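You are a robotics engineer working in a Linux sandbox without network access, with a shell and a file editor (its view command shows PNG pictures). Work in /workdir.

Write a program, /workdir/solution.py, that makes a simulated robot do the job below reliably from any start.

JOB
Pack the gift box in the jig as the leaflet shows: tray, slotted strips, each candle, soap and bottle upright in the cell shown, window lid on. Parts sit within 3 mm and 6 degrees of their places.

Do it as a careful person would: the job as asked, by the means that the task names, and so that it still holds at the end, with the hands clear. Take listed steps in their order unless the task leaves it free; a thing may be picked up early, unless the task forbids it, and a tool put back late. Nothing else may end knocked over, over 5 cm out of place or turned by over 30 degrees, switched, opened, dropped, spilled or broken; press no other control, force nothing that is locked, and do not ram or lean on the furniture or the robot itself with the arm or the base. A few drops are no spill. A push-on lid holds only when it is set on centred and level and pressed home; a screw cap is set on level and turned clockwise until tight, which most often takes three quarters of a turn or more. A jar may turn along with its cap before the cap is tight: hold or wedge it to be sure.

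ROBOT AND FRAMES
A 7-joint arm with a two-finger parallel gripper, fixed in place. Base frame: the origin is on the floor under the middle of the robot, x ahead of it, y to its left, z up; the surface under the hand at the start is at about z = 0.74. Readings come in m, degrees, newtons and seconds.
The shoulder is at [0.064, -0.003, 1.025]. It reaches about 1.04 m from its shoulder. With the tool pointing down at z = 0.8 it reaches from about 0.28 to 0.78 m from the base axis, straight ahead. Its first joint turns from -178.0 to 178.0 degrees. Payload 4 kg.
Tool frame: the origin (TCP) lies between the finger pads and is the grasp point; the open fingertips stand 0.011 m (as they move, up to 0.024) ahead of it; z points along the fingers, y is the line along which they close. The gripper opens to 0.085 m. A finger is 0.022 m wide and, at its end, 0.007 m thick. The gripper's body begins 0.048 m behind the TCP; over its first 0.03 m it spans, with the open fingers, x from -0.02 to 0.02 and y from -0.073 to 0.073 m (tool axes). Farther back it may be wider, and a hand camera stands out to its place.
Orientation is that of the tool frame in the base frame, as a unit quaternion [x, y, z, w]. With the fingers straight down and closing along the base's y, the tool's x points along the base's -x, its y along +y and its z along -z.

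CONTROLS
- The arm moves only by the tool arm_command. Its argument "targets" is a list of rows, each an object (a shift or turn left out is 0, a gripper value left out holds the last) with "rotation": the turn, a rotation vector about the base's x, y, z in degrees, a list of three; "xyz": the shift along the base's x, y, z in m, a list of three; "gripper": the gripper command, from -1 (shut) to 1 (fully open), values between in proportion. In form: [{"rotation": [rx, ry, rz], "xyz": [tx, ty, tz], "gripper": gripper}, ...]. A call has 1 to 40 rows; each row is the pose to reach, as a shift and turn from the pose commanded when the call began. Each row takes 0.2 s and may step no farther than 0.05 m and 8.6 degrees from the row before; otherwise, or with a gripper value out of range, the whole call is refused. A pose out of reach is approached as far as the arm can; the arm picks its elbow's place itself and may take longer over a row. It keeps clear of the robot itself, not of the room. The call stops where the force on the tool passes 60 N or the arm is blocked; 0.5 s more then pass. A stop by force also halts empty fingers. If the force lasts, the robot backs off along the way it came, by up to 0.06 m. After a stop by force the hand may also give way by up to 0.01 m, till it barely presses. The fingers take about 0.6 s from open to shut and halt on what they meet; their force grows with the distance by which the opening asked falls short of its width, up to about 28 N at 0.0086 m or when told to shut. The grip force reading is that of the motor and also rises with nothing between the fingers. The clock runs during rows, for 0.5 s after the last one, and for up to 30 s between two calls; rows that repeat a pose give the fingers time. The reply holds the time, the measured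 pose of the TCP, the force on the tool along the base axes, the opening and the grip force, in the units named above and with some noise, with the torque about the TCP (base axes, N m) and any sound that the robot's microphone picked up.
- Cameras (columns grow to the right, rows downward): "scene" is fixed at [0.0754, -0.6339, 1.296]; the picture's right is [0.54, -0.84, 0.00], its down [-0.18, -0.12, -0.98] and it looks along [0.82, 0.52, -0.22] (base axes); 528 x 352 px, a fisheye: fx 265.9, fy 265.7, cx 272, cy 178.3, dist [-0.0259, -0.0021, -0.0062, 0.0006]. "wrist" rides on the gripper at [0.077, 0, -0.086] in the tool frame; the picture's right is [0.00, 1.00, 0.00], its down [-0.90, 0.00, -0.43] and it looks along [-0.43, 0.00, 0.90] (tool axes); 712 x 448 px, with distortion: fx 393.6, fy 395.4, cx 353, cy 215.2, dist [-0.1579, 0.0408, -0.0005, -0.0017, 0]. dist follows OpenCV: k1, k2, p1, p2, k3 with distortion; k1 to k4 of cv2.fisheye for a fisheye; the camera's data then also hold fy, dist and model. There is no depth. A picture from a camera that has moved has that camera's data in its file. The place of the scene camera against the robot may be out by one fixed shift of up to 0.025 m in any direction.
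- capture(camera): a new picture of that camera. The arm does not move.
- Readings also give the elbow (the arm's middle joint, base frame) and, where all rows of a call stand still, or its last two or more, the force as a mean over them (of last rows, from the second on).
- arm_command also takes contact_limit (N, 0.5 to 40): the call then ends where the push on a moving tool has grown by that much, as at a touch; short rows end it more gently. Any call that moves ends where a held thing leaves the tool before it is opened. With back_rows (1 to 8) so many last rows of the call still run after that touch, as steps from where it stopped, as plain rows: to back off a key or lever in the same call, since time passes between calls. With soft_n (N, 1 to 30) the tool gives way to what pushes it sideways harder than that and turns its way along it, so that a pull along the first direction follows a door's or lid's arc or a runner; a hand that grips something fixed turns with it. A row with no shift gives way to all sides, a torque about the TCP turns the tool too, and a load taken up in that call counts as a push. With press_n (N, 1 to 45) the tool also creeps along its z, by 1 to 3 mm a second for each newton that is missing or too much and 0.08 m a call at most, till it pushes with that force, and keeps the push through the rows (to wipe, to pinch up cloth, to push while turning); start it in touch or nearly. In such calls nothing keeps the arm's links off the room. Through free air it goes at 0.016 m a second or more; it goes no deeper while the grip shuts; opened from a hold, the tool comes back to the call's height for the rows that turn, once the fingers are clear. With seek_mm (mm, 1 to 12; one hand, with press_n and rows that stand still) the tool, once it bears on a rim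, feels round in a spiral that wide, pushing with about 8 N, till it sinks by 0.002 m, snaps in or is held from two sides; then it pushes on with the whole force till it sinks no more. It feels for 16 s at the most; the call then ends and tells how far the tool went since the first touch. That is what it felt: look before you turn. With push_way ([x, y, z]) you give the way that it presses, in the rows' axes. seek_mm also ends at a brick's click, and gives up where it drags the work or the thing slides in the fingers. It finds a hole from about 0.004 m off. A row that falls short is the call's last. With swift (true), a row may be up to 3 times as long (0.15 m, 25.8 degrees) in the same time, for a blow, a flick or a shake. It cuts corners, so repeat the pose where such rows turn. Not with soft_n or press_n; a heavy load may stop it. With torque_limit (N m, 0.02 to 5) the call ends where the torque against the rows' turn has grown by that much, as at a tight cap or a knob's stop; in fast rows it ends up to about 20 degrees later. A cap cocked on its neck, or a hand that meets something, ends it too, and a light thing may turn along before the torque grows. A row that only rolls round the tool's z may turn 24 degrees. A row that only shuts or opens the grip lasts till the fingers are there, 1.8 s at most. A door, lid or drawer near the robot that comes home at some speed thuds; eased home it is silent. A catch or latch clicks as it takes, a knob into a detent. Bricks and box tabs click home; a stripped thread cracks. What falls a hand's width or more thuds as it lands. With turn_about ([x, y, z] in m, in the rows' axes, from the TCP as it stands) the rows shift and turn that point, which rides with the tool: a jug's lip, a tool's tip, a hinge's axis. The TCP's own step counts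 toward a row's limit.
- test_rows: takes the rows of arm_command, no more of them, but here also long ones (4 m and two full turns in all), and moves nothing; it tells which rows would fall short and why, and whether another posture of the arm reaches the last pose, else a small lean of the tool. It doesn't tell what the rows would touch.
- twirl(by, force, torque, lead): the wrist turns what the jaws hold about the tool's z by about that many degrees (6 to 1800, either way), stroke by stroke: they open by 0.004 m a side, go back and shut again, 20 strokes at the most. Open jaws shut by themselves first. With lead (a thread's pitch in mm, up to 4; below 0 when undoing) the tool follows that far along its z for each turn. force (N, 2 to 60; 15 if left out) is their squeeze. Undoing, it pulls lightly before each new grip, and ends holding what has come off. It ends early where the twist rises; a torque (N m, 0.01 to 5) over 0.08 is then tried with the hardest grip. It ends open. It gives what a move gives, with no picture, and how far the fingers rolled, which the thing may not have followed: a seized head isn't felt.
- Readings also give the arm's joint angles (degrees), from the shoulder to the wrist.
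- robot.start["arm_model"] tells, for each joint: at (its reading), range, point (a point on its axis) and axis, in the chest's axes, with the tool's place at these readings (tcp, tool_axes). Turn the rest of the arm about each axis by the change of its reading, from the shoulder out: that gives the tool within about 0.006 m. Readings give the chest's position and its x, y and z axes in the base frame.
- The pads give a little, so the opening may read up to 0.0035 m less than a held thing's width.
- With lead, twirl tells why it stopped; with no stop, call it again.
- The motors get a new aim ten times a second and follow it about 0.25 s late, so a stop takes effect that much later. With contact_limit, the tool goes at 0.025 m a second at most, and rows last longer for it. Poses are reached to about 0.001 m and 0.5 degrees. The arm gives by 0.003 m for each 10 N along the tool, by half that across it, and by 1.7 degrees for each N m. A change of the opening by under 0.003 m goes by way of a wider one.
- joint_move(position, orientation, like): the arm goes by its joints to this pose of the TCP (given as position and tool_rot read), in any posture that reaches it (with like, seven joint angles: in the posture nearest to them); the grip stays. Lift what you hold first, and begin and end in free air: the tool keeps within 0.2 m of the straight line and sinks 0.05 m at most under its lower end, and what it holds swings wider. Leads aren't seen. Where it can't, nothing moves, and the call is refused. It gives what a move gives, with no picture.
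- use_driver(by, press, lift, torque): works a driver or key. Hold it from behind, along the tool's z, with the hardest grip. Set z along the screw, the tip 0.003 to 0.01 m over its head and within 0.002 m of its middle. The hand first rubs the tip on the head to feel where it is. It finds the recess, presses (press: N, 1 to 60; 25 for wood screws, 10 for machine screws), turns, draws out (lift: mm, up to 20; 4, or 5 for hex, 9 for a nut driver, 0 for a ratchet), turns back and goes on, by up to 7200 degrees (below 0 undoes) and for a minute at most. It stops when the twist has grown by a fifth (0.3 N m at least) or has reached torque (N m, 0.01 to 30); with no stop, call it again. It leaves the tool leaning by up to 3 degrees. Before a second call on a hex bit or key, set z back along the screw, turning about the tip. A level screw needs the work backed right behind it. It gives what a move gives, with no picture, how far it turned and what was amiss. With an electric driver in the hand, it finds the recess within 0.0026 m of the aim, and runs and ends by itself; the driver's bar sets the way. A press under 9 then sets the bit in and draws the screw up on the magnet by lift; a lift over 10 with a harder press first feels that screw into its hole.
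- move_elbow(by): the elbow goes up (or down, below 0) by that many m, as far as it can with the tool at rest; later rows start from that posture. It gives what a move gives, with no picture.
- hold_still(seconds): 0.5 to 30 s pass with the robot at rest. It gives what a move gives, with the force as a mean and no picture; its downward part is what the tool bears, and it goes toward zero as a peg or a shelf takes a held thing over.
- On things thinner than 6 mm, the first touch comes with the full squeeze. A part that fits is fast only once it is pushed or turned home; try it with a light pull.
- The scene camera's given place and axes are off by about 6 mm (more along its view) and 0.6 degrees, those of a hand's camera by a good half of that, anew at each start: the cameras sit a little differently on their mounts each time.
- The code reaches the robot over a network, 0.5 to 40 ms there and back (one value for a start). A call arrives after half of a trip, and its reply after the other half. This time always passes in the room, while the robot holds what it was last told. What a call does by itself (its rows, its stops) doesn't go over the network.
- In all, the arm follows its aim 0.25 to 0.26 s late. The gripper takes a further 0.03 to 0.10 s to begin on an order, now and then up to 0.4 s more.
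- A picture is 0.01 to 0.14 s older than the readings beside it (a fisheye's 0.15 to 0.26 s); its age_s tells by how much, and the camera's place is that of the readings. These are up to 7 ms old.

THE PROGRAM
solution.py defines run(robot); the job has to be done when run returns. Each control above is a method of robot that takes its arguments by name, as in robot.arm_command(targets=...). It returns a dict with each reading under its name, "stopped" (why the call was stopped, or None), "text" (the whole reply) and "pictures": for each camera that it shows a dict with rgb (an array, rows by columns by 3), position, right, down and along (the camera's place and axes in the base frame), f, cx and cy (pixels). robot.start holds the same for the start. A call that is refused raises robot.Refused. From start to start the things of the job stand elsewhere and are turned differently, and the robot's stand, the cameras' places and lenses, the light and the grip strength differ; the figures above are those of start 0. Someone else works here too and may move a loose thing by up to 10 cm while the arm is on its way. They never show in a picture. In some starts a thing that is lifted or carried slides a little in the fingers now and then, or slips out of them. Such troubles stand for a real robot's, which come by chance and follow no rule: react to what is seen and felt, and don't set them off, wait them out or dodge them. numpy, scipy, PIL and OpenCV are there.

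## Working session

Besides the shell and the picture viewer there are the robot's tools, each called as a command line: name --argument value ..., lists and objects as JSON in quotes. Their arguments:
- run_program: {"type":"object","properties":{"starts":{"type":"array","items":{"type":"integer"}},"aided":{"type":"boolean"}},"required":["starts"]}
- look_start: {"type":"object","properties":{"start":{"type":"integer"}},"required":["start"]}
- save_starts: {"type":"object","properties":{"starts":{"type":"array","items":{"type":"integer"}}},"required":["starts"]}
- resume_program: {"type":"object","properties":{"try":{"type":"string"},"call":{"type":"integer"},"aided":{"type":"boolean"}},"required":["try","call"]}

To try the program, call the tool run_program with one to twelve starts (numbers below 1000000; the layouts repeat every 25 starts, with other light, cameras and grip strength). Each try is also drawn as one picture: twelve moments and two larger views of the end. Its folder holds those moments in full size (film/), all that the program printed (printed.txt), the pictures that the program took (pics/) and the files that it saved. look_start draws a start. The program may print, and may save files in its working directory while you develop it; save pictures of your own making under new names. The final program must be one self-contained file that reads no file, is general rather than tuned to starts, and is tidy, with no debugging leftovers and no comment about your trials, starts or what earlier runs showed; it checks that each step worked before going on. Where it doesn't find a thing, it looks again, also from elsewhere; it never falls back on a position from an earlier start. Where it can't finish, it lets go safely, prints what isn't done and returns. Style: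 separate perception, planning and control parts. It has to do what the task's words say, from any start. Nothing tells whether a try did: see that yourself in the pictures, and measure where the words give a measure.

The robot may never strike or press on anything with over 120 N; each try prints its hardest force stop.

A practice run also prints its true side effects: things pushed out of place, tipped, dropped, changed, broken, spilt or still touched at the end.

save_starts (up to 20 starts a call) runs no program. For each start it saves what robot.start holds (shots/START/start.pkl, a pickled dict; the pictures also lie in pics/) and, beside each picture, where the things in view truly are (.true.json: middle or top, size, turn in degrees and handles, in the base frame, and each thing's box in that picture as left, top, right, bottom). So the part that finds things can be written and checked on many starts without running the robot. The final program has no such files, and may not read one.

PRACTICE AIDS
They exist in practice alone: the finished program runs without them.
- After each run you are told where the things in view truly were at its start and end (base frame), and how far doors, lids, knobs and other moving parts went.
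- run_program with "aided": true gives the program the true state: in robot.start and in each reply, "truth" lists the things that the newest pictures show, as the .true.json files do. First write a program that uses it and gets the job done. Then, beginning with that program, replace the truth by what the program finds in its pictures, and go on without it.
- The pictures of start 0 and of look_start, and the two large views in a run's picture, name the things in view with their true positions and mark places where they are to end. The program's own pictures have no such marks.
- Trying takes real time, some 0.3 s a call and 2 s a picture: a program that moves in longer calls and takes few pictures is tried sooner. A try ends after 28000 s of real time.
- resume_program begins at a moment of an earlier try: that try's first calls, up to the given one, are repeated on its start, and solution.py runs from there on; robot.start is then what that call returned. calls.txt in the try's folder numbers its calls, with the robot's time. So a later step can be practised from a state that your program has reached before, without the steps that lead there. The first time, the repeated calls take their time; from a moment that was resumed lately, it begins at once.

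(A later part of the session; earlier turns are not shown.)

```bash
cd /workdir; cat src/10_picture.py
```

```text
# ======================================================================================
# Perception: pictures
# ======================================================================================

# A colour is a stretch in the plane (log red/green, log blue/green), which shade hardly
# changes, with a tolerance. The bench top serves as the white balance.
BENCH_CHROMA = np.array([-0.11, -0.22])
COLOURS = {
    "bench": [((-0.11, -0.22), (-0.12, -0.23), 0.06)],
    "grey": [((0.02, 0.02), (0.05, -0.03), 0.06)],
    "paper": [((0.09, -0.12), (0.10, -0.14), 0.05)],
    "jig": [((0.28, -0.20), (0.52, -0.45), 0.07)],
    "kraft": [((0.27, -0.38), (0.58, -0.90), 0.12)],
    "brown": [((0.28, -0.26), (0.55, -0.85), 0.15), ((0.28, -0.20), (0.52, -0.45), 0.09)],
    "ribbon": [((0.66, 0.05), (0.90, 0.14), 0.11)],
    "candle": [((-0.24, -0.40), (-0.50, -0.75), 0.12)],
    "soap": [((0.38, 0.00), (0.52, 0.06), 0.13)],
    "amber": [((0.74, 0.35), (0.86, -1.40), 0.17)],
}


class Camera:
    """What is learnt about the wrist camera: how it sits on its mount, and its colour cast."""

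    def __init__(self):
        self.mount = np.zeros(6)
        self.cast = None

    def balance(self, chroma):
        centre = BENCH_CHROMA
        for radius in (0.09, 0.06, 0.04):
            near = chroma[norm(chroma - centre) < radius]
            if len(near) < 200:
                return np.zeros(2)
            centre = np.median(near, axis=0)
        self.cast = centre - BENCH_CHROMA
        return self.cast


def camera_pose(data):
    u, _, v = np.linalg.svd(np.column_stack([data["right"], data["down"], data["along"]]))
    return frame(data["position"], u @ v)


class Picture:
    """A picture of the wrist camera, with the hand's pose and opening at that moment."""

    def __init__(self, data, camera, tool, opening):
        self.camera, self.tool = camera, tool
        self.rgb = np.asarray(data["rgb"], np.float32)
        self.nominal = camera_pose(data)
        self.focal = np.array([data["f"], data.get("fy", data["f"])])
        self.centre = np.array([data["cx"], data["cy"]])
        self.distortion = np.array(data.get("dist", np.zeros(5)), float)
        self.logs = np.log(cv2.GaussianBlur(self.rgb, (0, 0), 0.8) + 2)
        chroma = self.logs[..., [0, 2]] - self.logs[..., [1]]
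        cast = camera.balance(chroma[::4, ::4]) if camera.cast is None else camera.cast
        self.chroma = (chroma - cast).astype(np.float32)
        self.free = self._free_of_fingers(opening)
        self._colours = {}

    def pose(self, mount=None):
        mount = self.camera.mount if mount is None else mount
        return self.nominal @ frame(mount[:3], turn(mount[3:]))

    @property
    def eye(self):
        return self.pose()[:3, 3]

    def project(self, points, mount=None):
        seen = local(self.pose(mount), points)
        ideal = seen[..., :2] / np.maximum(seen[..., 2:], 1e-3)
        x, y = ideal[..., 0], ideal[..., 1]
        r2 = np.minimum(x * x + y * y, 3)
        k1, k2, p1, p2, k3 = self.distortion
        skew = np.stack([2 * p1 * x * y + p2 * (r2 + 2 * x * x), p1 * (r2 + 2 * y * y) + 2 * p2 * x * y], -1)
        bent = ideal * (1 + r2 * (k1 + r2 * (k2 + r2 * k3)))[..., None] + skew * (r2 < 3)[..., None]
        return bent * self.focal + self.centre

    def rays(self, pixels):
        bent = (np.asarray(pixels, float).reshape(-1, 1, 2) - self.centre) / self.focal
        ideal = cv2.undistortPoints(bent, np.eye(3), self.distortion).reshape(-1, 2)
        return unit(np.column_stack([ideal, np.ones(len(ideal))]) @ self.pose()[:3, :3].T)

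    def colour(self, name):
        """For each pixel, from 0 to 1, how well it matches a named colour."""
        if name not in self._colours:
            self._colours[name] = colour_match(self.chroma, name)
        return self._colours[name]

    def read(self, image, pixels):
        """Values of an image of this picture's size between its pixels."""
        grid = np.clip(pixels, -9, 9999).astype(np.float32).reshape(-1, pixels.shape[-2], 2)
        values = cv2.remap(image, grid, None, cv2.INTER_LINEAR, borderValue=0)
        return values.reshape(pixels.shape[:-1] + image.shape[2:])

    def shows(self, pixels):
        return self.read(self.free, pixels) > 0.99

    def sample(self, name, points):
        """Colour match where points appear; NaN where they are out of sight."""
        pixels = self.project(points)
        return np.where(self.shows(pixels), self.read(self.colour(name), pixels), np.nan)

    def _free_of_fingers(self, opening):
        free = np.zeros(self.rgb.shape[:2], np.uint8)
        free[3:-3, 3:-3] = 1
        for side, piece in product((-1, 1), finger_pieces(opening, margin=1.5 * MM)):
            pixels = self.project(place(self.tool, piece * (1, side, 1)))
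            cv2.fillConvexPoly(free, cv2.convexHull(np.clip(pixels, -3000, 3000).astype(np.int32)), 0)
        return free.astype(np.float32)


def colour_match(chroma, name):
    match = 0
    for start, end, tolerance in COLOURS[name]:
        run = np.subtract(end, start).astype(np.float32)
        a, b = chroma[..., 0] - np.float32(start[0]), chroma[..., 1] - np.float32(start[1])
        share = np.clip((a * run[0] + b * run[1]) / (run @ run), 0, 1)
        miss = ((a - share * run[0]) ** 2 + (b - share * run[1]) ** 2) / np.float32(tolerance ** 2)
        match = np.maximum(match, 1 / (1 + miss ** 3))
    return match


def finger_pieces(opening, margin=0.0):
    """Corners of the convex pieces of the finger on the tool's +y side."""
    face, tip = opening / 2, fingertip(opening)

    def section(back, half_width, inner, outer):
        return [(x, y, tip - back) for x in (-half_width - margin, half_width + margin) for y in (inner, outer + margin)]

    end = section(-margin, 0.011, face - margin / 3, face + 0.007)
    root = section(0.037, 0.011, face - margin / 3, face + 0.014)
    joint = section(0.039, 0.019, face + 0.001, face + 0.018)
    knuckle = section(0.047, 0.019, face + 0.001, face + 0.031)
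    palm = section(tip + 0.064, 0.019, 0.010, 0.066 + face / 6)
    return [np.array(a + b) for a, b in ((end, root), (joint, knuckle), (knuckle, palm))]


# ======================================================================================
# Perception: fitting the edges of a known shape to pictures
# ======================================================================================

# Points on edges, in a part's frame, with the edges' direction and the way out of the face
# that they bound. `look` is that face's colour, "bright" (brighter than what lies beyond)
# or "any".
Edges = namedtuple("Edges", "points along outward look")
Fit = namedtuple("Fit", "pose support count spread")
MOUNT_SLACK = [3 * MM, 3 * MM, 5 * MM, 0.3, 0.3, 0.3]


def line(start, end, outward, look, spacing=6 * MM):
    start, end = np.asarray(start, float), np.asarray(end, float)
    count = max(2, int(norm(end - start) / spacing))
    points = start + np.outer((np.arange(count) + 0.5) / count, end - start)
    return Edges(points, np.tile(unit(end - start), (count, 1)), np.tile(outward, (count, 1)).astype(float), look)


def rectangle(half, height, look, inward=False, spacing=6 * MM):
    edges = []
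    for out, run in ((X, Y), (-X, Y), (Y, X), (-Y, X)):
        middle, reach = out * (*half, 0) + Z * height, run * (*half, 0) * 0.96
        edges.append(line(middle - reach, middle + reach, -out if inward else out, look, spacing))
    return edges


def some(edges, keep):
    return Edges(edges.points[keep], edges.along[keep], edges.outward[keep], edges.look)


def box(half, bottom, top):
    return np.array([(-half[0], -half[1], bottom), (half[0], half[1], top)])


def crosses(corners, eye, points, beyond=False):
    """Whether the sight lines to points pass through a box before them, or also beyond them."""
    run = points - eye
    run = np.where(np.abs(run) < 1e-9, 1e-9, run)
    ends = (corners[:, None] - eye) / run
    enter, leave = ends.min(axis=0).max(axis=1), ends.max(axis=0).min(axis=1)
    return (enter < leave) & (leave > 0) & (beyond | (enter < 1))


def silhouette(boxes, eye, look, spacing=6 * MM):
    """The outline of a body made of boxes, as seen from `eye`."""
    edges = []
    for index, corners in enumerate(boxes):
        for axis, i, j in product(range(3), (0, 1), (0, 1)):
            a, b = (axis + 1) % 3, (axis + 2) % 3
            out_a, out_b = np.eye(3)[a] * (2 * i - 1), np.eye(3)[b] * (2 * j - 1)
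            ends = corners.copy()
            ends[:, a], ends[:, b] = corners[i, a], corners[j, b]
            if ((eye - ends[0]) @ out_a > 0) == ((eye - ends[0]) @ out_b > 0):
                continue
            edge = line(ends[0], ends[1], out_a + out_b, look, spacing)
            for other in boxes[:index] + boxes[index + 1:]:
                edge = some(edge, ~crosses(other, eye, edge.points, beyond=True))
            edges.append(edge)
    return edges


def project_edges(picture, pose, edges):
    """For each look, the edge points in the part's and the base frame, their pixels and outward normals."""
    for look in sorted({edge.look for edge in edges if len(edge.points)}):
        own, along, outward = (np.concatenate([edge[k] for edge in edges if edge.look == look]) for k in range(3))
        points = place(pose, np.array([own, own + along * 1e-4, own + outward * 1e-4]))
        pixels, ahead, beside = picture.project(points)
        normal = unit(ahead - pixels)[:, ::-1] * (1, -1)
        normal *= np.sign(np.sum((beside - pixels) * normal, axis=1))[:, None]
        yield look, own, points[0], pixels, normal


def scan_edges(poses, shifts, outline, pictures, width=2 * MM):
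    """Try each pose at each shift; returns each at its best shift, the best first."""
    ranked = []
    for pose in poses:
        score = np.zeros(len(shifts))
        for picture in pictures:
            for look, _, points, _, normal in project_edges(picture, pose, outline(local(pose, picture.eye))):
                centre = points.mean(axis=0)
                pixels = picture.project(points) + (picture.project(centre + shifts) - picture.project(centre))[:, None]
                step = normal * max(2.0, width * picture.focal[0] / norm(centre - picture.eye))
                image = picture.colour(look) if look in COLOURS else picture.logs
                fall = picture.read(image, pixels - step) - picture.read(image, pixels + step)
                if look not in COLOURS:
                    fall = np.clip((fall.mean(axis=-1) if look == "bright" else norm(fall) / np.sqrt(3)) / 0.35, -1, 1)
                score += np.sum((fall - 0.3) * picture.shows(pixels), axis=1)
        ranked.append((score.max(), shifted(pose, shifts[score.argmax()])))
    return [pose for _, pose in sorted(ranked, key=lambda item: -item[0])]


def lattice(half, step, heights=(0.0,)):
    ticks = np.arange(-round(half / step), round(half / step) + 1) * step
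    return np.array(list(product(ticks, ticks, heights)))


def match_edges(picture, pose, edges, reach):
    """Search across projected edges for those in the picture.

    Returns the part's points in sight, the pixels found, their normals and which were found.
    """
    results = []
    for look, own, points, pixels, normal in project_edges(picture, pose, edges):
        shown = picture.shows(pixels[:, None] + normal[:, None] * [[-2], [2]]).all(axis=1)
        if not shown.any():
            continue
        own, points, pixels, normal = (a[shown] for a in (own, points, pixels, normal))
        tangent = normal[:, ::-1] * (1, -1)
        span = np.maximum(reach * picture.focal[0] / norm(points - picture.eye), 1.5)
        steps = np.arange(-np.ceil(span.max()) - 3, np.ceil(span.max()) + 3.1, 0.5)
        across = pixels[:, None] + normal[:, None] * steps[:, None]

        def profile(image):
            return sum(picture.read(image, across + k * tangent[:, None]) for k in (-1.5, -0.5, 0.5, 1.5)) / 4

        colours = profile(picture.rgb)
        fall = colours[:, 3:-5] + colours[:, 2:-6] - colours[:, 5:-3] - colours[:, 6:-2]
        slope = np.maximum(fall.mean(axis=2), 0) if look == "bright" else norm(fall) / np.sqrt(3)
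        offsets = steps[4:-4]
        score = np.sqrt(slope) * (slope > 3) * picture.shows(across[:, 4:-4])
        if look in COLOURS:
            match = profile(picture.colour(look))
            score = score * np.maximum(match[:, :-8] - match[:, 8:] - 0.2, 0)
        score = score * np.maximum(1 - 0.5 * (offsets / span[:, None]) ** 2, 0) * (np.abs(offsets) <= span[:, None])
        before, at, after = slope[:, :-2], slope[:, 1:-1], slope[:, 2:]
        score = score[:, 1:-1] * ((at >= before) & (at > after))
        best = np.arange(len(own)), score.argmax(axis=1)
        fraction = 0.5 * (before - after)[best] / np.minimum((before - 2 * at + after)[best], -1e-6)
        offset = offsets[1:-1][best[1]] + 0.5 * np.clip(fraction, -1, 1)
        results.append((own, pixels + normal * offset[:, None], normal, score[best] > 0))
    return [np.concatenate(column) for column in zip(*results)]


def nudged(pose, change):
    return pose @ frame(change[:3], turn(change[3:6]))


def fit_edges(guess, outline, pictures, reach, slack, calibrate=False):
    """Move a part from a guessed pose until its edges lie on those in the pictures.

    `outline(eye)` gives the edges that an eye in the part's frame sees, `reach` is how far off
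    they may be, and `slack` how far the part may shift along and turn about its own axes.
    With `calibrate`, the camera's seat on its mount is fitted along with the part.
    """
    camera = pictures[0].camera
    slack = np.concatenate([slack, MOUNT_SLACK if calibrate else []])
    state = np.concatenate([np.zeros(6), camera.mount if calibrate else []]) / slack
    reaches = [reach * 0.6 ** k for k in range(12) if reach * 0.6 ** k > 1.2 * MM] + [1.2 * MM, 1.0 * MM]
    support, count, covariance = 0.0, 0, np.eye(len(state))
    for reach in reaches:
        pose = nudged(guess, state * slack)
        matches = [(p, match_edges(p, pose, outline(local(pose, p.eye)), reach)) for p in pictures]
        matches = [(p, found) for p, found in matches if found]
        if not matches:
            return Fit(pose, 0.0, 0, slack[:6])

        def misses(values):
            values = values * slack
            moved, mount = nudged(guess, values), values[6:] if calibrate else None
            return np.concatenate([np.sum((p.project(place(moved, own), mount) - pixels) * normal, axis=1)[found]
                                   for p, (own, pixels, normal, found) in matches])

        scale = max(0.4, 0.25 * reach * pictures[0].focal[0] / norm(pose[:3, 3] - pictures[0].eye))
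        miss = misses(state)
        jacobian = np.column_stack([(misses(state + 1e-3 * step) - miss) / 1e-3 for step in np.eye(len(state))])
        change = np.zeros(len(state))
        for _ in range(6):
            weight = 1 / (1 + ((miss + jacobian @ change) / scale) ** 2) / (2.5 * scale) ** 2
            covariance = np.linalg.inv(jacobian.T @ (jacobian * weight[:, None]) + np.eye(len(state)))
            change = -covariance @ (jacobian.T @ (weight * miss) + state)
        state = state + change
        if calibrate:
            camera.mount = (state * slack)[6:]
        count = int(np.sum(np.abs(misses(state)) < 1.0))
        support = count / sum(len(found[0]) for _, found in matches)
    return Fit(nudged(guess, state * slack), support, count, (np.sqrt(np.diag(covariance)) * slack)[:6])


def slack(x, y, z, roll, pitch, yaw):
    """How far a part may be off, given in millimetres and degrees."""
    return np.array([x * MM, y * MM, z * MM, roll, pitch, yaw])


# ======================================================================================
# Perception: searching the bench for a shape
# ======================================================================================

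def ground_grid(centre, half, height, step):
    x, y = np.meshgrid(np.arange(-half, half, step), np.arange(-half, half, step))
    return np.stack([x + centre[0], y + centre[1], np.full_like(x, height)], axis=-1)


def evidence(pictures, colour, points, strict=True):
    """From -1 to 1, whether points show a colour (in all pictures if `strict`); 0 if unseen."""
    stack = np.array([picture.sample(colour, points) for picture in pictures])
    seen = np.isfinite(stack)
    value = np.where(seen, stack, 1).min(axis=0) if strict else np.nansum(stack, axis=0) / np.maximum(seen.sum(axis=0), 1)
    return np.where(seen.any(axis=0), 2 * value - 1, 0).astype(np.float32)


def search(layers, grid, radius, yaws, keep=1):
    """The best level poses of a pattern, each with its score of at most 1.

    A layer is a map of evidence on `grid` with a function that tells where, in the part's
    frame, the evidence should be there (1) and where it should not (-1).
    """
    step = grid[0, 1, 0] - grid[0, 0, 0]
    ticks = np.arange(-int(radius / step), int(radius / step) + 1) * step
    window = np.stack(np.meshgrid(ticks, ticks, [0.0]), axis=-1)[:, :, 0]
    scores = []
    for yaw in yaws:
        own, total, parts = local(flat((0, 0, 0), yaw), window), 0, 0
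        for values, pattern in layers:
            wanted = pattern(own[..., 0], own[..., 1])
            signs = [sign for sign in (1, -1) if np.any(wanted == sign)]
            kernel = sum(sign * (wanted == sign) / np.sum(wanted == sign) for sign in signs)
            total = total + cv2.filter2D(values, -1, kernel.astype(np.float32), borderType=cv2.BORDER_CONSTANT)
            parts += len(signs)
        scores.append(total / parts)
    best, which = np.max(scores, axis=0), np.argmax(scores, axis=0)
    found = []
    for _ in range(keep):
        at = np.unravel_index(best.argmax(), best.shape)
        found.append((float(best[at]), flat(grid[at], yaws[which[at]])))
        best[norm(grid - grid[at]) < radius] = -1
    return found


def outside(x, y, half):
    """How far points lie outside a rectangle (inside: below 0)."""
    return np.maximum(np.abs(x) - half[0], np.abs(y) - half[1])


def slab(half, depth, rim):
    """Pattern of a rectangle: filled to `depth` from its edge, with a clear `rim` around it."""
    def pattern(x, y):
        distance = outside(x, y, half)
        return ((distance < 0) & (distance > -depth)).astype(int) - ((distance > 0) & (distance < rim))
    return pattern
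```

```bash
cd /workdir; cat src/20_things.py
```

```text
# ======================================================================================
# Perception: the jig, the tray, the strips and the lid
# ======================================================================================

def board_outline(eye):
    return rectangle(JIG_HALF, -JIG_BEVEL, "brown")


def jig_outline(eye):
    edges = [edge for edge in board_outline(eye) if (eye - edge.points[0]) @ edge.outward[0] < 0]
    blocks = [(s * BLOCK_OUTER[0] * X, s * X, Y) for s in (-1, 1)]
    blocks += [(s * BLOCK_OUTER[1] * Y + t * BLOCK_SPREAD * X, s * Y, X) for s, t in product((-1, 1), (-1, 1))]
    for middle, out, run in blocks:
        top = middle + BLOCK_HEIGHT * Z
        edges.append(line(top - run * BLOCK_HALF_LENGTH * 0.9, top + run * BLOCK_HALF_LENGTH * 0.9, out, "bright"))
        for side in (-run, run):
            corner = top + side * BLOCK_HALF_LENGTH
            edges.append(line(corner - out * 0.002, corner - out * 0.011, side, "bright", 3 * MM))
    return edges


def find_jig(pictures):
    """The jig, with its x to the robot's right and its y away from the robot, or None."""
    grid = ground_grid((0.45, 0.2), 0.65, TABLE_HEIGHT + JIG_THICKNESS, 6 * MM)
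    layers = [(evidence(pictures, "jig", grid), slab(JIG_HALF, 0.2, 0)),
              (evidence(pictures, "brown", grid), slab(JIG_HALF, 0.02, 0.02))]
    (score, pose), = search(layers, grid, 0.21, np.arange(0, 180, 3))
    if score < 0.4:
        return None
    if pose[:2, 1] @ pose[:2, 3] < 0:
        pose = pose @ flat((0, 0, 0), 180)
    fit = fit_edges(pose, board_outline, pictures, 12 * MM, slack(10, 10, 3, 0.5, 0.5, 3))
    return fit.pose if fit.support > 0.4 else None


def calibrate_on_jig(jig, pictures):
    """Fit the jig and the camera's mount together to pictures taken from several sides."""
    level = flat((*jig[:2, 3], TABLE_HEIGHT + JIG_THICKNESS), bearing(jig[:3, 0]))
    loose = slack(10, 10, 0.03, 0.02, 0.02, 2)
    rough = fit_edges(level, board_outline, pictures, 14 * MM, loose, calibrate=True)
    return fit_edges(rough.pose, jig_outline, pictures, 2 * MM, loose, calibrate=True)


def tray_silhouette(eye):
    return silhouette([box(TRAY_HALF, 0, TRAY_STEP), box(RIM_OUTER, TRAY_STEP, TRAY_HEIGHT)], eye, "brown")


def tray_rim(eye, spacing=6 * MM):
    """Both edges of the rim's top, which is lit better than the walls below it."""
    edges = rectangle(RIM_OUTER, TRAY_HEIGHT, "bright", spacing=spacing)
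    for edge in rectangle(RIM_INNER, TRAY_HEIGHT, "bright", inward=True, spacing=spacing):
        if (eye - edge.points[0]) @ edge.outward[0] > 0.1 * eye[2]:
            edges.append(some(edge, np.abs(np.abs(edge.points[:, 1]) - CELL / 2) > 6 * MM))
    return edges


def tray_outline(eye):
    return tray_silhouette(eye) + tray_rim(eye)


def refine_tray(guess, pictures, reach):
    """The silhouette guides best on the bench, and the rim on the jig, which is brown too."""
    roughs = [fit_edges(guess, outline, pictures, reach, slack(10, 10, 5, 3, 3, 4)) for outline in (tray_silhouette, tray_rim)]
    return max((fit_edges(rough.pose, tray_outline, pictures, 1.5 * MM, slack(3, 3, 3, 2, 2, 2)) for rough in roughs),
               key=lambda fit: fit.count)


def find_tray(pictures, near, within):
    grid = ground_grid(near, within + 0.15, TABLE_HEIGHT + MAT_THICKNESS + TRAY_HEIGHT, 5 * MM)
    layers = [(evidence(pictures, "kraft", grid), slab(RIM_OUTER, 0.2, 0.02))]
    fits = [refine_tray(shifted(pose, -TRAY_HEIGHT * Z), pictures, 12 * MM)
            for score, pose in search(layers, grid, 0.17, np.arange(0, 180, 3), keep=2) if score > 0.35]
    return best_fit(fits)


def best_fit(fits, support=0.5, count=30):
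    return max((fit for fit in fits if fit.support > support and fit.count > count), key=lambda fit: fit.count, default=None)


def strip_outline(kind, buried=0.0):
    """Edges of a strip whose lowest `buried` is hidden."""
    half = np.array([STRIP_LENGTH[kind], STRIP_THICKNESS]) / 2

    def outline(eye):
        edges = silhouette([box(half, buried, STRIP_HEIGHT)], eye, "brown", 4 * MM)
        edges = [edge for edge in edges if edge.points[:, 2].max() > buried + MM]
        side = Y * np.sign(eye[1])
        top = side * half[1] + STRIP_HEIGHT * Z
        return edges + [line(top - half[0] * X, top + half[0] * X, side, "bright")]
    return outline


RACK = ["short"] * 3 + ["long"] * 2


def refine_standing_strip(kind, guess, pictures, reach):
    return fit_edges(guess, strip_outline(kind, PAD_THICKNESS - STRIP_FOOT), pictures, reach, slack(5, 4, 0.5, 2, 0.3, 2))


def find_rack(pictures, jig):
    """The poses of the five strips that stand in the pad, from near to far, or None."""
    def pattern(x, y):
        wanted = np.zeros(x.shape, int)
        for index, kind in enumerate(RACK):
            off, end = np.abs(y - (index - 2) * STRIP_PITCH), np.abs(x) - STRIP_LENGTH[kind] / 2
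            wanted += (off < 2.5 * MM) & (end < 0)
            wanted -= (off < 2.5 * MM) & (end > 4 * MM) & (end < 0.03) | (np.abs(off - 0.014) < 2 * MM) & (end < 0)
        return wanted

    foot = TABLE_HEIGHT + STRIP_FOOT
    grid = ground_grid(place(jig, (-0.33, -0.08, 0)), 0.27, foot + 0.7 * STRIP_HEIGHT, 2.5 * MM)
    yaws = bearing(jig[:3, 0]) + np.arange(-20, 20.1, 1.5)
    (score, rack), = search([(evidence(pictures, "brown", grid, strict=False), pattern)], grid, 0.16, yaws)
    rack[2, 3] = foot
    fits = [refine_standing_strip(kind, rack @ frame((index - 2) * STRIP_PITCH * Y), pictures, 6 * MM)
            for index, kind in enumerate(RACK)]
    return [fit.pose for fit in fits] if score > 0.25 and all(fit.support > 0.3 for fit in fits) else None


def lid_silhouette(eye):
    return silhouette([box(LID_HALF, 0, LID_HEIGHT)], eye, "brown")


def lid_outline(eye):
    edges = lid_silhouette(eye) + rectangle(LID_HALF - LID_FRAME, LID_HEIGHT, "bright", inward=True)
    edges += [edge for edge in rectangle(LID_HALF, LID_HEIGHT, "bright") if (eye - edge.points[0]) @ edge.outward[0] > 0]
    edges = [some(edge, np.abs(edge.points[:, 0]) > RIBBON_HALF + 3 * MM) for edge in edges]
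    for across, along in product((-1, 1), (-1, 1)):
        start = np.array([across * RIBBON_HALF, along * 0.025, LID_HEIGHT])
        edges.append(line(start, start + along * 0.055 * Y, across * X, "ribbon"))
    return edges


def refine_lid(guess, pictures, reach):
    rough = fit_edges(guess, lid_silhouette, pictures, reach, slack(10, 10, 5, 3, 3, 4))
    return fit_edges(rough.pose, lid_outline, pictures, 2.5 * MM, slack(3, 3, 3, 2, 2, 2))


def find_lid(pictures, near, within):
    def ribbon(x, y):
        return (outside(x, y, (RIBBON_HALF, LID_HALF[1])) < 0).astype(int)

    grid = ground_grid(near, within + 0.15, TABLE_HEIGHT + PAD_THICKNESS + LID_HEIGHT, 4 * MM)
    layers = [(evidence(pictures, "kraft", grid, strict=False), slab(LID_HALF, LID_FRAME, 0.02)),
              (evidence(pictures, "ribbon", grid, strict=False), ribbon)]
    fits = [refine_lid(shifted(pose, -LID_HEIGHT * Z), pictures, 12 * MM)
            for score, pose in search(layers, grid, 0.17, np.arange(0, 180, 3), keep=2) if score > 0.15]
    return best_fit(fits, support=0.4)
```

```bash
cd /workdir; cat src/25_goods.py src/27_parts.py
```

```text
# ======================================================================================
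# Perception: the goods and the leaflet
# ======================================================================================

GOOD_COLOUR = {"candle": "candle", "soap": "soap", "bottle": "amber"}
ROUNDING = {"candle": 1.5 * MM, "soap": 3 * MM, "bottle": 1 * MM}
PRINTED_CHROMA = {"candle": (-0.08, -0.46), "soap": (0.46, -0.14), "bottle": (0.22, -0.17)}


def ring(eye, radius, height, half, look, way=0):
    """The "near" or "far" half of a circle round the axis; `way` points out of its face along the axis."""
    angles = np.radians(bearing(eye) + np.arange(5, 360, 10))
    radial = np.column_stack([np.cos(angles), np.sin(angles), np.zeros(len(angles))])
    near = radial @ eye > radius
    edge = Edges(radial * radius + height * Z, np.cross(Z, radial), np.tile(way * Z, (len(angles), 1)) if way else radial, look)
    return some(edge, near if half == "near" else ~near)


def flanks(eye, radius, low, high, look):
    """The two lines where a cylinder's side turns away from the eye."""
    distance = norm(eye[:2])
    if distance < 2 * radius:
        return []
    sides = [turn(Z * (bearing(eye) + sign * np.degrees(np.arccos(radius / distance)))) @ X for sign in (-1, 1)]
    return [line(side * radius + low * Z, side * radius + high * Z, side, look, 3 * MM) for side in sides]


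def end_face(eye, radius, height, way, look, rounding):
    """Edges of the rounded end of a cylinder that faces along `way` of its axis."""
    def rim(half, look, crease=False):
        core = ring(eye, radius - rounding, height - way * rounding, half, look)
        slant = unit(core.outward + way * Z)
        normal = slant if crease else unit(np.cross(core.along, core.points - eye))
        normal = normal * np.sign(np.sum(normal * slant, axis=1))[:, None]
        return core._replace(points=core.points + rounding * normal, outward=normal)

    if (eye[2] - height) * way > 0:
        return [rim("far", look), rim("near", "any", crease=True)]
    return [rim("near", look)]


def good_outline(kind):
    height, colour, rounding = GOOD_HEIGHT[kind], GOOD_COLOUR[kind], ROUNDING[kind]

    def cylinder(eye):
        edges = end_face(eye, GOOD_RADIUS, height, 1, colour, rounding) + end_face(eye, GOOD_RADIUS, 0, -1, colour, rounding)
        if kind == "candle":
            return edges + flanks(eye, GOOD_RADIUS, 0, height, colour)
        if norm(eye[:2]) > 0.25 * norm(eye):
            edges += [ring(eye, GOOD_RADIUS, z, "near", colour, way) for z, way in zip(SOAP_BAND, (1, -1))]
        return edges + flanks(eye, GOOD_RADIUS, 0, SOAP_BAND[0], colour) + flanks(eye, GOOD_RADIUS, SOAP_BAND[1], height, colour)

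    def bottle(eye):
        cap = end_face(eye, CAP_RADIUS, height, 1, "any", rounding) + flanks(eye, CAP_RADIUS, CAP_FOOT, height, "any")
        body = end_face(eye, GOOD_RADIUS, 0, -1, "any", rounding) + flanks(eye, GOOD_RADIUS, 0, BOTTLE_SHOULDER, "any")
        if norm(eye[:2]) > 0.25 * norm(eye):
            body += [ring(eye, GOOD_RADIUS, z, "near", "bright", way) for z, way in zip(BOTTLE_LABEL, (-1, 1))]
        if eye[2] > 0.6 * norm(eye):
            far = ring(eye, GOOD_RADIUS, BOTTLE_SHOULDER, "far", colour)
            body.append(some(far, ~crosses(box((CAP_RADIUS, CAP_RADIUS), CAP_FOOT, height), eye, far.points)))
            body.append(ring(eye, CAP_RADIUS, CAP_FOOT, "near", colour, 1))
        return cap + body

    return bottle if kind == "bottle" else cylinder


def colour_cover(good, pictures):
    """The share of a good's coloured surface that shows this colour."""
    height = GOOD_HEIGHT[good.kind]
    radial = np.array([turn(Z * angle) @ X for angle in range(0, 360, 15)])
    if good.kind == "bottle":
        patches = [(radial * 0.015 + (BOTTLE_SHOULDER + 4 * MM) * Z, unit(radial + Z))]
    else:
        patches = [(radial * GOOD_RADIUS + share * height * Z, radial) for share in (0.15, 0.25, 0.75, 0.85)]
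        patches += [(radial * 0.012 + end * height * Z, np.tile((2 * end - 1) * Z, (len(radial), 1))) for end in (0, 1)]
    points, normals = (np.concatenate(column) for column in zip(*patches))
    values = []
    for picture in pictures:
        facing = np.sum(unit(local(good.pose, picture.eye) - points) * normals, axis=1) > 0.5
        values.extend(picture.sample(GOOD_COLOUR[good.kind], place(good.pose, points))[facing])
    return float(np.nanmean(values)) if np.isfinite(values).any() else 0.0


def refine_good(kind, guess, pictures, reach=3 * MM):
    """Fit a good's edges; the support of the result also weighs in its colour."""
    fit = fit_edges(guess, good_outline(kind), pictures, reach, slack(5, 5, 4, 6, 6, 0.01))
    return fit._replace(support=fit.support * min(1.0, colour_cover(Part(kind, fit.pose), pictures) / 0.6))


def resting_poses(kind, spot, ground):
    """Ways in which a good may rest about a spot: upright, leaning, and lying."""
    mark = 0.65 * GOOD_HEIGHT[kind]
    yield frame((*spot[:2], ground))
    for lean, count in ((9, 6), (17, 10)):
        for yaw in np.arange(count) * 360 / count:
            axis = turn(Z * yaw) @ turn(Y * lean) @ Z
            yield pointing((*spot[:2], ground + mark + 2 * MM) - mark * axis, axis)
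    for yaw in range(0, 360 if kind == "bottle" else 180, 15):
        axis = turn(Z * yaw) @ X
        yield pointing((*spot[:2], ground + GOOD_RADIUS) - (mark if kind == "bottle" else GOOD_HEIGHT[kind] / 2) * axis, axis)


def fit_good(kind, spot, pictures, ground=TABLE_HEIGHT):
    """The best pose of a good that was glimpsed at a spot, or None."""
    pictures = [p for p in pictures if p.shows(p.project(spot[None])).all()]
    pictures = sorted(pictures, key=lambda p: norm(p.eye - spot))[:3]
    if not pictures:
        return None
    shifts = lattice(21 * MM, 3 * MM, (0, MAT_THICKNESS))
    guesses = scan_edges(resting_poses(kind, spot, ground), shifts, good_outline(kind), pictures)
    return best_fit([refine_good(kind, guess, pictures) for guess in guesses[:3]], count=25)


def find_goods(pictures, near, within, kinds=tuple(GOOD_HEIGHT), ground=TABLE_HEIGHT):
    """All goods that rest at about the height `ground` within a distance of a point."""
    step = 3 * MM
    grid = ground_grid(near, within + 0.03, ground + 0.038, step)
    disc = cv2.getStructuringElement(cv2.MORPH_ELLIPSE, (13, 13)).astype(np.float32)
    fits = []
    for kind in kinds:
        stack = np.array([picture.sample(GOOD_COLOUR[kind], grid) for picture in pictures])
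        shown = (np.nansum(stack, axis=0) / np.maximum(np.isfinite(stack).sum(axis=0), 1)).astype(np.float32)
        score = cv2.GaussianBlur(cv2.filter2D(shown, -1, disc / disc.sum()), (0, 0), 1.0)
        score[norm(grid[..., :2] - near[:2]) > within] = 0
        for _ in range(8):
            at = np.unravel_index(score.argmax(), score.shape)
            if score[at] < (0.08 if kind == "bottle" else 0.25):
                break
            spot = grid[at]
            score[norm(grid - spot) < 0.036] = 0
            fit = fit_good(kind, spot, pictures, ground)
            if fit is not None:
                fits.append((fit.support, Part(kind, fit.pose)))
    goods = []
    for _, good in sorted(fits, key=lambda item: -item[0]):
        if all(norm(good.middle - other.middle) > 0.03 for other in goods):
            goods.append(with_top_up(good, pictures))
    return goods


def with_top_up(good, pictures):
    """A lying candle's top is the end with the wick; a soap's two ends are alike."""
    flipped = Part(good.kind, good.pose @ frame(Z * GOOD_HEIGHT[good.kind], turn(X * 180)))
    if good.kind == "bottle" or tilt(good.pose) < 50:
        return good
    if good.kind == "soap":
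        return good if tilt(good.pose) < 90 else flipped
    return max((good, flipped), key=lambda candidate: wick_contrast(candidate, pictures))


def wick_contrast(good, pictures):
    """How much the line that would be a candle's wick stands out from what lies beside it."""
    contrast = 0.0
    for picture in pictures:
        axis = good.pose[:3, 2]
        side = unit(np.cross(axis, picture.eye - good.top))
        points = good.top + np.arange(3, 7.1, 0.5)[:, None, None] * MM * axis + np.arange(-4, 4.1, 0.5)[:, None] * MM * side
        pixels = picture.project(points)
        if picture.shows(pixels).all():
            values = np.log(picture.read(picture.rgb, pixels) + 5)
            ridge = values[:, 4:-4] - (values[:, :-8] + values[:, 8:]) / 2
            contrast += norm(ridge).max(axis=1).mean()
    return contrast


def find_plan(pictures, jig):
    """The pose of the leaflet's view from above, with x to the right and y up, or None."""
    sheet = jig @ frame((0, 0.215, -JIG_THICKNESS), turn(X * (90 - LEAFLET_LEAN)))
    grid = ground_grid((0.09, 0.07), 0.16, 0.0, 2 * MM)
    layers = [(-evidence(pictures, "paper", place(sheet, grid), strict=False), slab(PLAN_HALF, 0.012, 0.008)),
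              (evidence(pictures, "brown", place(sheet, grid), strict=False), slab(PLAN_HALF, 0.008, 0.008))]
    fits = []
    for _, pose in search(layers, grid, 0.065, np.arange(-9, 10, 3), keep=2):
        sight = unit(place(sheet, pose[:3, 3]) - pictures[0].eye)
        centre = pictures[0].eye + sight * (place(sheet, PLAN_CENTRE[1] * Y)[2] - pictures[0].eye[2]) / sight[2]
        fits.append(fit_edges(frame(centre, sheet[:3, :3]), lambda eye: rectangle(PLAN_HALF, 0, "brown", spacing=3 * MM),
                              pictures, 8 * MM, slack(10, 10, 10, 4, 6, 4)))
    best = best_fit(fits, support=0.6)
    return None if best is None else best.pose


def cell_centre(row, column):
    """Rows count from the far side, columns from the left."""
    return np.array([(column - 1.5) * CELL, (1 - row) * CELL, 0.0])


def read_plan(pictures, plan):
    """The kind of good for each (row, column) as the leaflet shows it, or None if unclear."""
    scale = PLAN_HALF[0] / JIG_HALF[0]
    patch = ground_grid((0, 0), 0.009, 0.0, 2 * MM).reshape(-1, 3)
    layout = {}
    for cell in product(range(3), range(4)):
        points = place(plan, (cell_centre(*cell) + patch) * scale)
        seen = [(p, p.project(points)) for p in pictures if p.shows(p.project(points)).all()]
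        if not seen:
            return None
        chroma = np.median(np.concatenate([p.read(p.chroma, pixels) for p, pixels in seen]), axis=0)
        layout[cell] = min(PRINTED_CHROMA, key=lambda kind: norm(chroma - PRINTED_CHROMA[kind]))
    kinds = list(layout.values())
    return layout if all(kinds.count(kind) == 4 for kind in GOOD_HEIGHT) else None


# ======================================================================================
# Perception: keeping track of a part
# ======================================================================================

def outline_of(kind, buried=0.0):
    """The edges of a part, less those in its lowest `buried`."""
    if kind in STRIP_LENGTH:
        return strip_outline(kind, buried)
    whole = good_outline(kind) if kind in GOOD_HEIGHT else {"tray": tray_outline, "lid": lid_outline}[kind]
    return lambda eye: [some(edge, edge.points[:, 2] >= buried) for edge in whole(eye)]


def in_shadow(outline):
    """In the hand's shadow, cardboard loses its colour."""
    return lambda eye: [edge._replace(look="any") if edge.look == "brown" else edge for edge in outline(eye)]


def refit(part, pictures):
    """The pose of a part that rests near where it was last seen, or None if it is not there."""
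    if part.kind in GOOD_HEIGHT:
        fit = best_fit([refine_good(part.kind, part.pose, pictures)], support=0.7, count=25)
        fit = fit or fit_good(part.kind, part.middle, pictures, part.pose[2, 3] - GOOD_RADIUS * np.sin(np.radians(tilt(part.pose))))
    elif part.kind in STRIP_LENGTH:
        outline, room = strip_outline(part.kind, PAD_THICKNESS - STRIP_FOOT), slack(5, 4, 0.5, 2, 0.3, 2)
        fit = best_fit([fit_edges(part.pose, outline, pictures, 4 * MM, room)])
        fit = fit or best_fit([fit_edges(part.pose, in_shadow(outline), pictures, 2.5 * MM, room)])
    else:
        fit = best_fit([(refine_tray if part.kind == "tray" else refine_lid)(part.pose, pictures, 5 * MM)], support=0.45)
    return None if fit is None else fit.pose


def refit_in_cell(part, pictures):
    """The pose of a good that stands upright in its cell, of which only the top shows, or None."""
    outline = outline_of(part.kind, TRAY_HEIGHT - TRAY_FLOOR - 5 * MM)
    guess, = scan_edges([part.pose], lattice(7.5 * MM, 1.5 * MM), outline, pictures)
    fit = best_fit([fit_edges(guess, outline, pictures, 2 * MM, slack(3, 3, 0.3, 0.1, 0.1, 0.01))], support=0.55, count=15)
    return None if fit is None else fit.pose


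def refit_held(part, picture):
    """The pose of a part between the pads, where it can only slide and swivel, or None."""
    across = np.abs(part.pose[:3, :3].T @ picture.tool[:3, 1]) > 0.7
    room = slack(*np.where(across, 0.3, 4), *np.where(across, 3, 0.5))
    if part.kind in GOOD_HEIGHT:
        room[5] = 0.01
    elif part.kind != "lid":
        room = np.minimum(room, slack(4, 4, 0.3, 0.2, 0.2, 0.5))
    fits = [fit_edges(part.pose, in_shadow(outline_of(part.kind)), [picture], reach, room) for reach in (1.5 * MM, 5 * MM)]
    fit = best_fit(fits, support=0.4, count=15)
    return None if fit is None else fit.pose
```

```bash
cd /workdir; cat src/30_planning.py src/40_control.py
```

```text
# ======================================================================================
# Planning: what the arm reaches, and the room that the hand and the things take up
# ======================================================================================

SHOULDER = np.array([0.06, 0.0, 1.025])
UPPER_ARM, FOREARM, WRIST_TO_TCP = 0.4208, 0.3143, 0.3095
LENS, SIGHT = np.array([0.077, 0.0, -0.086]), unit(np.array([-0.25, 0.0, 0.99]))
WIDE_OPEN, FINGER_HALF = 0.085, 11 * MM
HOVER, CRUISE_HEIGHT = 0.075, TABLE_HEIGHT + 0.085

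# A box, or the cylinder within it, given by two corners in the frame `pose`.
Solid = namedtuple("Solid", "pose corners round", defaults=[False])


def hand_axes(heading, pitch=0.0):
    """Fingers down and camera toward `heading`; a pitch below 0 leans the fingertips that way too."""
    return turn(Z * heading) @ turn(Y * pitch) @ turn(X * 180)


def raised(pose, height):
    return shifted(pose, Z * height)


def posture(tool):
    """The joint angles for a pose of the tool with the elbow up, and the distance from shoulder to wrist."""
    wrist = place(tool, -WRIST_TO_TCP * Z) - SHOULDER
    span = norm(wrist)
    elbow = np.arccos(np.clip((span ** 2 - UPPER_ARM ** 2 - FOREARM ** 2) / (2 * UPPER_ARM * FOREARM), -1, 1))
    lift = angle_between(wrist, Z) - bearing((UPPER_ARM + FOREARM * np.cos(elbow), FOREARM * np.sin(elbow)))
    hand = (turn(Z * bearing(wrist)) @ turn(Y * (lift + np.degrees(elbow)))).T @ tool[:3, :3]
    wrist_joints = -bearing(hand[:, 2]), angle_between(hand[:, 2], Z), bearing(hand[2])
    return np.array([bearing(wrist), lift, 0.0, np.degrees(elbow), *wrist_joints]), span


def reachable(tool, strict=True):
    """Plans are strict, so that there is room left for corrections."""
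    joints, span = posture(tool)
    spare = 1.0 if strict else 0.0
    return (0.27 + 0.02 * spare < span < 0.728 - 0.012 * spare and abs(joints[4]) < 110 - 20 * spare
            and 12 + 8 * spare < joints[5] < 114 - 5 * spare and abs(joints[6]) < 170 - 12 * spare)


def walls(inner, outer, height):
    ends = [np.array([(inner[0], -outer[1], 0), (outer[0], outer[1], height)]),
            np.array([(-outer[0], inner[1], 0), (outer[0], outer[1], height)])]
    return ends + [corners * (-1, -1, 1) for corners in ends]


BODY = {
    "tray": walls(RIM_INNER, TRAY_HALF, TRAY_HEIGHT) + [box(TRAY_HALF, 0, TRAY_FLOOR)],
    "lid": [box(LID_HALF, 0, LID_HEIGHT), box(BOW_HALF, LID_HEIGHT, LID_HEIGHT + BOW_HEIGHT)],
    "bottle": [box([GOOD_RADIUS] * 2, 0, CAP_FOOT - 4 * MM), box([CAP_RADIUS] * 2, 0, HEIGHT["bottle"])],
    **{kind: [box([GOOD_RADIUS] * 2, 0, HEIGHT[kind])] for kind in ("candle", "soap")},
    **{kind: [box((length / 2, STRIP_THICKNESS / 2), 0, STRIP_HEIGHT)] for kind, length in STRIP_LENGTH.items()},
}


def solids(part):
    return [Solid(part.pose, corners, part.kind in GOOD_HEIGHT) for corners in BODY[part.kind]]


def furniture(jig, plan):
    """The bench, the jig, the leaflet and the wall at the bench's left end."""
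    fixed = [Solid(frame(), box((2, 2), 0, TABLE_HEIGHT))]
    if jig is not None:
        fixed += [Solid(jig, box(JIG_HALF, -JIG_THICKNESS, 0)), Solid(jig, np.array([(-1.5, -1, -1), (-0.58, 1, 1)]))]
    if plan is not None:
        fixed.append(Solid(plan, np.array([(*-PLAN_CENTRE, -0.1), (*(LEAFLET_SIZE - PLAN_CENTRE), 0.005)])))
    return fixed


def distances(solid, points):
    half = np.abs(solid.corners[1] - solid.corners[0]) / 2
    own = np.abs(local(solid.pose, points) - solid.corners.mean(axis=0))
    over = np.stack([norm(own[..., :2]), own[..., 2]], axis=-1) - half[1:] if solid.round else own - half
    return norm(np.maximum(over, 0)) + np.minimum(over.max(axis=-1), 0)


def skin(corners, spacing):
    """Points all over the faces of a box."""
    ticks = [np.linspace(a, b, int(abs(b - a) / spacing) + 2) for a, b in corners.T]
    points = np.array(list(product(*ticks)))
    return points[np.any((points == corners[0]) | (points == corners[1]), axis=1)]


def part_skin(kind):
    points = np.concatenate([skin(corners, 0.015) for corners in BODY[kind]])
    if kind in GOOD_HEIGHT:
        points[:, :2] *= GOOD_RADIUS / np.maximum(norm(points[:, :2]), GOOD_RADIUS)[:, None]
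    return points


def hand_skin(opening):
    face, tip = opening / 2, fingertip(opening)
    finger = np.concatenate([
        skin(np.array([(-FINGER_HALF, face, tip - 0.011), (FINGER_HALF, face + 0.007, tip)]), 0.007),
        skin(np.array([(-FINGER_HALF, face, tip - 0.040), (FINGER_HALF, face + 0.014, tip - 0.011)]), 0.008),
        skin(np.array([(-0.019, face, -0.078), (0.019, face + 0.031, tip - 0.040)]), 0.014)])
    body = [skin(np.array(corners), 0.025) for corners in (
        [(-0.020, -0.045, -0.078), (0.020, 0.045, -0.048)],
        [(-0.072, -0.045, -0.125), (0.107, 0.045, -0.072)],
        [(-0.048, -0.048, -0.350), (0.082, 0.048, -0.125)])]
    return np.concatenate([finger, finger * (1, -1, 1)] + body)


def clearance(points, obstacles, enough):
    """The least distance from points to obstacles, or `enough` if it is more."""
    low, high = points.min(axis=0), points.max(axis=0)
    least = enough
    for solid in obstacles:
        if distances(solid, (low + high) / 2) < norm(high - low) / 2 + least:
            least = min(least, distances(solid, points).min())
    return least


# ======================================================================================
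# Planning: paths and viewpoints
# ======================================================================================

ROW_SHIFT, ROW_TURN = 0.045, 7.8


def eased(rows):
    """Shares of the way for a move that takes so many rows at full speed, with a soft start and end."""
    count = int(rows) + 1
    while True:
        speeds = np.minimum(1, np.minimum(np.arange(count) + 1, count - np.arange(count)) / 2.5)
        if speeds.sum() >= rows:
            return np.cumsum(speeds) / speeds.sum()
        count += 1


def straight(start, goal):
    shift, swing = apart(start, goal)
    return [blend(start, goal, share) for share in eased(max(shift / ROW_SHIFT, swing / ROW_TURN))]


def polar(tool):
    """Bearing and distance from the arm's first axis, height, heading against the bearing, pitch and roll."""
    offset = tool[:3, 3] - SHOULDER
    heading, pitch, roll = Rotation.from_matrix(tool[:3, :3] @ turn(X * 180)).as_euler("ZYX", degrees=True)
    return np.array([bearing(offset), norm(offset[:2]), tool[2, 3], wrap(heading - bearing(offset)), pitch, roll])


def from_polar(values):
    azimuth, radius, height, spin, pitch, roll = values
    position = SHOULDER * (1, 1, 0) + turn(Z * azimuth) @ (radius, 0, height)
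    return frame(position, hand_axes(azimuth + spin, pitch) @ turn(X * roll))


def arc(start, goal):
    """A path round the arm's first axis, on which the wrist never winds past its stop."""
    first, change = polar(start), polar(goal) - polar(start)
    probes = [from_polar(first + share * change) for share in np.linspace(0, 1, 9)]
    rows = 8 * np.max([np.divide(apart(a, b), (ROW_SHIFT, ROW_TURN)) for a, b in zip(probes, probes[1:])])
    return [from_polar(first + share * change) for share in eased(rows)]


def route(start, goal, points, obstacles):
    """A path up, over and down for a hand whose surface, with its load, is `points`."""
    def aloft(tool, height):
        return raised(tool, max(0.0, height - place(tool, points)[:, 2].min()))

    def drawn_in(tool, radius):
        values = polar(tool)
        return from_polar([values[0], min(values[1], radius), *values[2:]])

    for radius, extra in sorted(product((9, 0.62, 0.55, 0.48), (0, 0.02, 0.05, 0.12)), key=lambda way: way[1] - min(way[0], 0.7)):
        first, last = aloft(start, CRUISE_HEIGHT + extra), aloft(goal, CRUISE_HEIGHT + extra)
        stops = [first, drawn_in(first, radius), drawn_in(last, radius), last]
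        over = [pose for a, b in zip(stops, stops[1:]) if not np.allclose(a, b, atol=1e-4) for pose in arc(a, b)]
        room = min(0.008, *(0.8 * clearance(place(end, points), obstacles, 1.0) for end in (first, last)))
        if room > 0.003 and all(reachable(pose, strict=False) for pose in over) and \
                all(clearance(place(pose, points), obstacles, room) >= room for pose in over):
            up, down = (straight(a, b) if abs(a[2, 3] - b[2, 3]) > 0.1 * MM else [] for a, b in ((start, first), (last, goal)))
            return up + over + down
    raise Trouble("there is no free path")


def viewpoint(target, distance, obstacles, spin=0.0, pitch=-20.0, lean=0.0):
    """A pose from which the camera sees `target`; `lean` tips its gaze away from the robot."""
    azimuth, points = bearing(target - SHOULDER), hand_skin(WIDE_OPEN)
    for extra in sorted(range(-40, 41, 5), key=abs):
        axes = turn(Z * azimuth) @ turn(Y * -(lean + extra)) @ hand_axes(spin, pitch)
        tool = frame(target - axes @ (LENS + SIGHT * distance), axes)
        if reachable(tool) and clearance(place(tool, points), obstacles, 0.02) >= 0.02:
            return tool
    raise Trouble("there is no place to look from")


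# ======================================================================================
# Planning: grasps
# ======================================================================================

# The tool's pose in the part's frame, the width between the pads when they hold it,
# the openings for taking it and for letting it go, and how much this grip is disliked.
Grip = namedtuple("Grip", "tool width approach release cost")
OVERHANG = 68 * MM  # of a wall or strip beyond the fingers, so that its end is in the picture


def pinch(point, heading, pitch, depth, width):
    """The tool aimed at a point on top of a part, with the lowest corner of its fingers `depth` below it."""
    axes, angle = hand_axes(heading, pitch), np.radians(pitch)
    ahead = (depth - FINGER_HALF * abs(np.sin(angle))) / np.cos(angle)
    return frame(point + axes[:, 2] * (ahead - fingertip(width)), axes)


def grips(kind):
    top = Z * HEIGHT[kind]
    if kind == "tray":
        middle, width = (RIM_OUTER + RIM_INNER) / 2, RIM_OUTER - RIM_INNER
        spots = [((RIM_OUTER[0] - OVERHANG, side * middle[1], 0), 0, width[1], 0.0) for side in (-1, 1)]
        spots += [((side * middle[0], RIM_OUTER[1] - OVERHANG, 0), 90, width[0], 1.5) for side in (-1, 1)]
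        return [Grip(pinch(top + spot, heading, pitch, 18 * MM, w), w, 0.022, 0.016, cost + abs(pitch) / 15)
                for spot, heading, w, cost in spots for pitch in range(-30, 31, 10)]
    if kind in STRIP_LENGTH:
        spot = top + X * (STRIP_LENGTH[kind] / 2 - OVERHANG)
        return [Grip(pinch(spot, 0, pitch, 21 * MM, STRIP_THICKNESS), STRIP_THICKNESS, 0.018, 0.014, abs(pitch) / 10)
                for pitch in range(-30, 21, 5)]
    if kind == "lid":
        width = 2 * BOW_HALF[1]
        return [Grip(pinch(top + BOW_HEIGHT * Z, 0, pitch, BOW_HEIGHT - 2 * MM, width), width, 0.045, 0.04, abs(pitch) / 15)
                for pitch in range(-30, 31, 10)]
    width = 2 * (CAP_RADIUS if kind == "bottle" else GOOD_RADIUS)
    depth = min(15 * MM, HEIGHT[kind] + TRAY_FLOOR - TRAY_HEIGHT - 2 * MM)
    return [Grip(pinch(top, 0, pitch, depth, width), width, width + 0.018, width + 0.008, abs(pitch + 3) / 15)
            for pitch in (0, -10, 10, -20, 20, -30, 30, -45, 45)]


def likenesses(part):
    """The poses in which a part looks the same as it does now."""
    poses = [part.pose @ flat((0, 0, 0), yaw) for yaw in range(0, 360, 15 if part.kind in GOOD_HEIGHT else 180)]
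    if part.kind == "soap" and tilt(part.pose) > 50:
        poses += [pose @ frame(Z * HEIGHT["soap"], turn(X * 180)) for pose in poses]
    return poses


def easiest(part, tool_in_part, opening, obstacles, near, strict=True):
    """Of a part's likenesses, the one for which the hand is best placed: (cost, pose), or (inf, None)."""
    points, options = hand_skin(opening), []
    for pose in likenesses(part):
        tool = pose @ tool_in_part
        if tool[2, 2] < -0.5 and reachable(tool, strict) and reachable(raised(tool, HOVER), strict):
            spin = polar(tool)[3]
            options.append((abs(spin - polar(near)[3]) / 200 + (spin / 150) ** 4, pose))
    best = np.inf, None
    for cost, pose in sorted(options, key=lambda option: option[0]):
        if cost < best[0]:
            hand = place(pose @ tool_in_part, points)
            room = clearance(hand, obstacles, 6 * MM)
            if room > 0.3 * MM and cost + (6 - room / MM) ** 2 / 8 < best[0]:
                best = cost + (6 - room / MM) ** 2 / 8, pose
    return best


def choose_grip(part, goal, obstacles, near):
    """The grip that suits a part both where it is and at its goal, and the likeness that it refers to."""
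    best = np.inf, None, None
    for grip in sorted(grips(part.kind), key=lambda grip: grip.cost):
        if grip.cost < best[0]:
            taking, pose = easiest(part, grip.tool, grip.approach, obstacles, near)
            if grip.cost + taking < best[0]:
                leaving, _ = easiest(Part(part.kind, goal), grip.tool, grip.release, obstacles, pose @ grip.tool)
                best = min(best, (grip.cost + taking + leaving, grip, pose), key=lambda option: option[0])
    return best[1:]


# ======================================================================================
# Control
# ======================================================================================

class Hand:
    """Moves the arm and the gripper, and keeps the latest readings."""

    def __init__(self, robot):
        self.robot, self.camera = robot, Camera()
        self._read(robot.start)
        self.aim = self.pose
        self.tool_in_camera = inverse(camera_pose(robot.start["pictures"]["wrist"])) @ self.pose

    def _read(self, reply):
        self.pose = frame(reply["position"], Rotation.from_quat(reply["tool_rot"]).as_matrix())
        self.opening, self.force, self.moment = reply["gripper_width"], np.array(reply["wrist_force"]), np.array(reply["moment"])
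        self.joints, self.stopped = np.array(reply["joint angles"]), reply["stopped"]

    def _call(self, control, **arguments):
        try:
            reply = getattr(self.robot, control)(**arguments)
        except self.robot.Refused as refusal:
            raise Trouble(f"the robot refused: {refusal}") from refusal
        if "position" in reply:
            self._read(reply)
        return reply

    def look(self):
        data = self._call("capture", camera="wrist")["pictures"]["wrist"]
        self.pose = camera_pose(data) @ self.tool_in_camera
        return Picture(data, self.camera, self.pose, self.opening)

    def follow(self, path, opening=None, **options):
        """Pass through poses, one row each. Returns whether the robot got to the end."""
        while path:
            rows = []
            for pose in path[:40]:
                swing = turn_vector(pose[:3, :3] @ self.aim[:3, :3].T)
                if norm(swing) > 165:
                    break
                rows.append({"xyz": (pose[:3, 3] - self.aim[:3, 3]).tolist(), "rotation": swing.tolist()})
                if opening is not None:
                    rows[-1]["gripper"] = float(np.clip(2 * opening / WIDE_OPEN - 1, -1, 1))
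            self._call("arm_command", targets=rows, **options)
            self.aim, path = path[len(rows) - 1], path[len(rows):]
            if self.stopped or apart(self.pose, self.aim)[0] > 8 * MM:
                self.aim = self.pose
                return False
        return True

    def move(self, path, opening=None):
        if not self.follow(path, opening):
            raise Trouble(f"a move ended early ({self.stopped})")

    def go(self, goal, opening=None):
        self.move(straight(self.aim, goal), opening)

    def settle(self, goal, within=0.9 * MM):
        """The arm wanders a little while it moves; take that out by small steps."""
        for _ in range(4):
            shift, swing = apart(self.pose, goal)
            if shift < within and swing < 0.5:
                break
            self.aim = self.pose
            self.go(blend(self.pose, goal, 0.8))
        self.aim = self.pose

    def feel(self, goal, force, step=5 * MM, **options):
        """Move slowly toward a pose until something pushes back. Returns how much of the way was left."""
        shift, swing = apart(self.aim, goal)
        way, count = unit(goal[:3, 3] - self.aim[:3, 3]), int(np.ceil(max(shift / step, swing / 1.5, 1)))
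        self.follow([blend(self.aim, goal, (k + 1) / count) for k in range(count)], contact_limit=force, **options)
        return (goal[:3, 3] - self.pose[:3, 3]) @ way

    def press(self, path, way, force):
        """Follow a path while pushing another way with a steady force."""
        self.follow(path, press_n=force, push_way=list(map(float, way)))
        self.aim = self.pose

    def grip(self, opening):
        self.follow([self.aim], opening)

    def swing_to(self, tool):
        """Go to a pose by the joints, with the elbow up."""
        self._call("joint_move", position=tool[:3, 3].tolist(), like=posture(tool)[0].tolist(),
                   orientation=Rotation.from_matrix(tool[:3, :3]).as_quat().tolist())
        self.aim = self.pose
```

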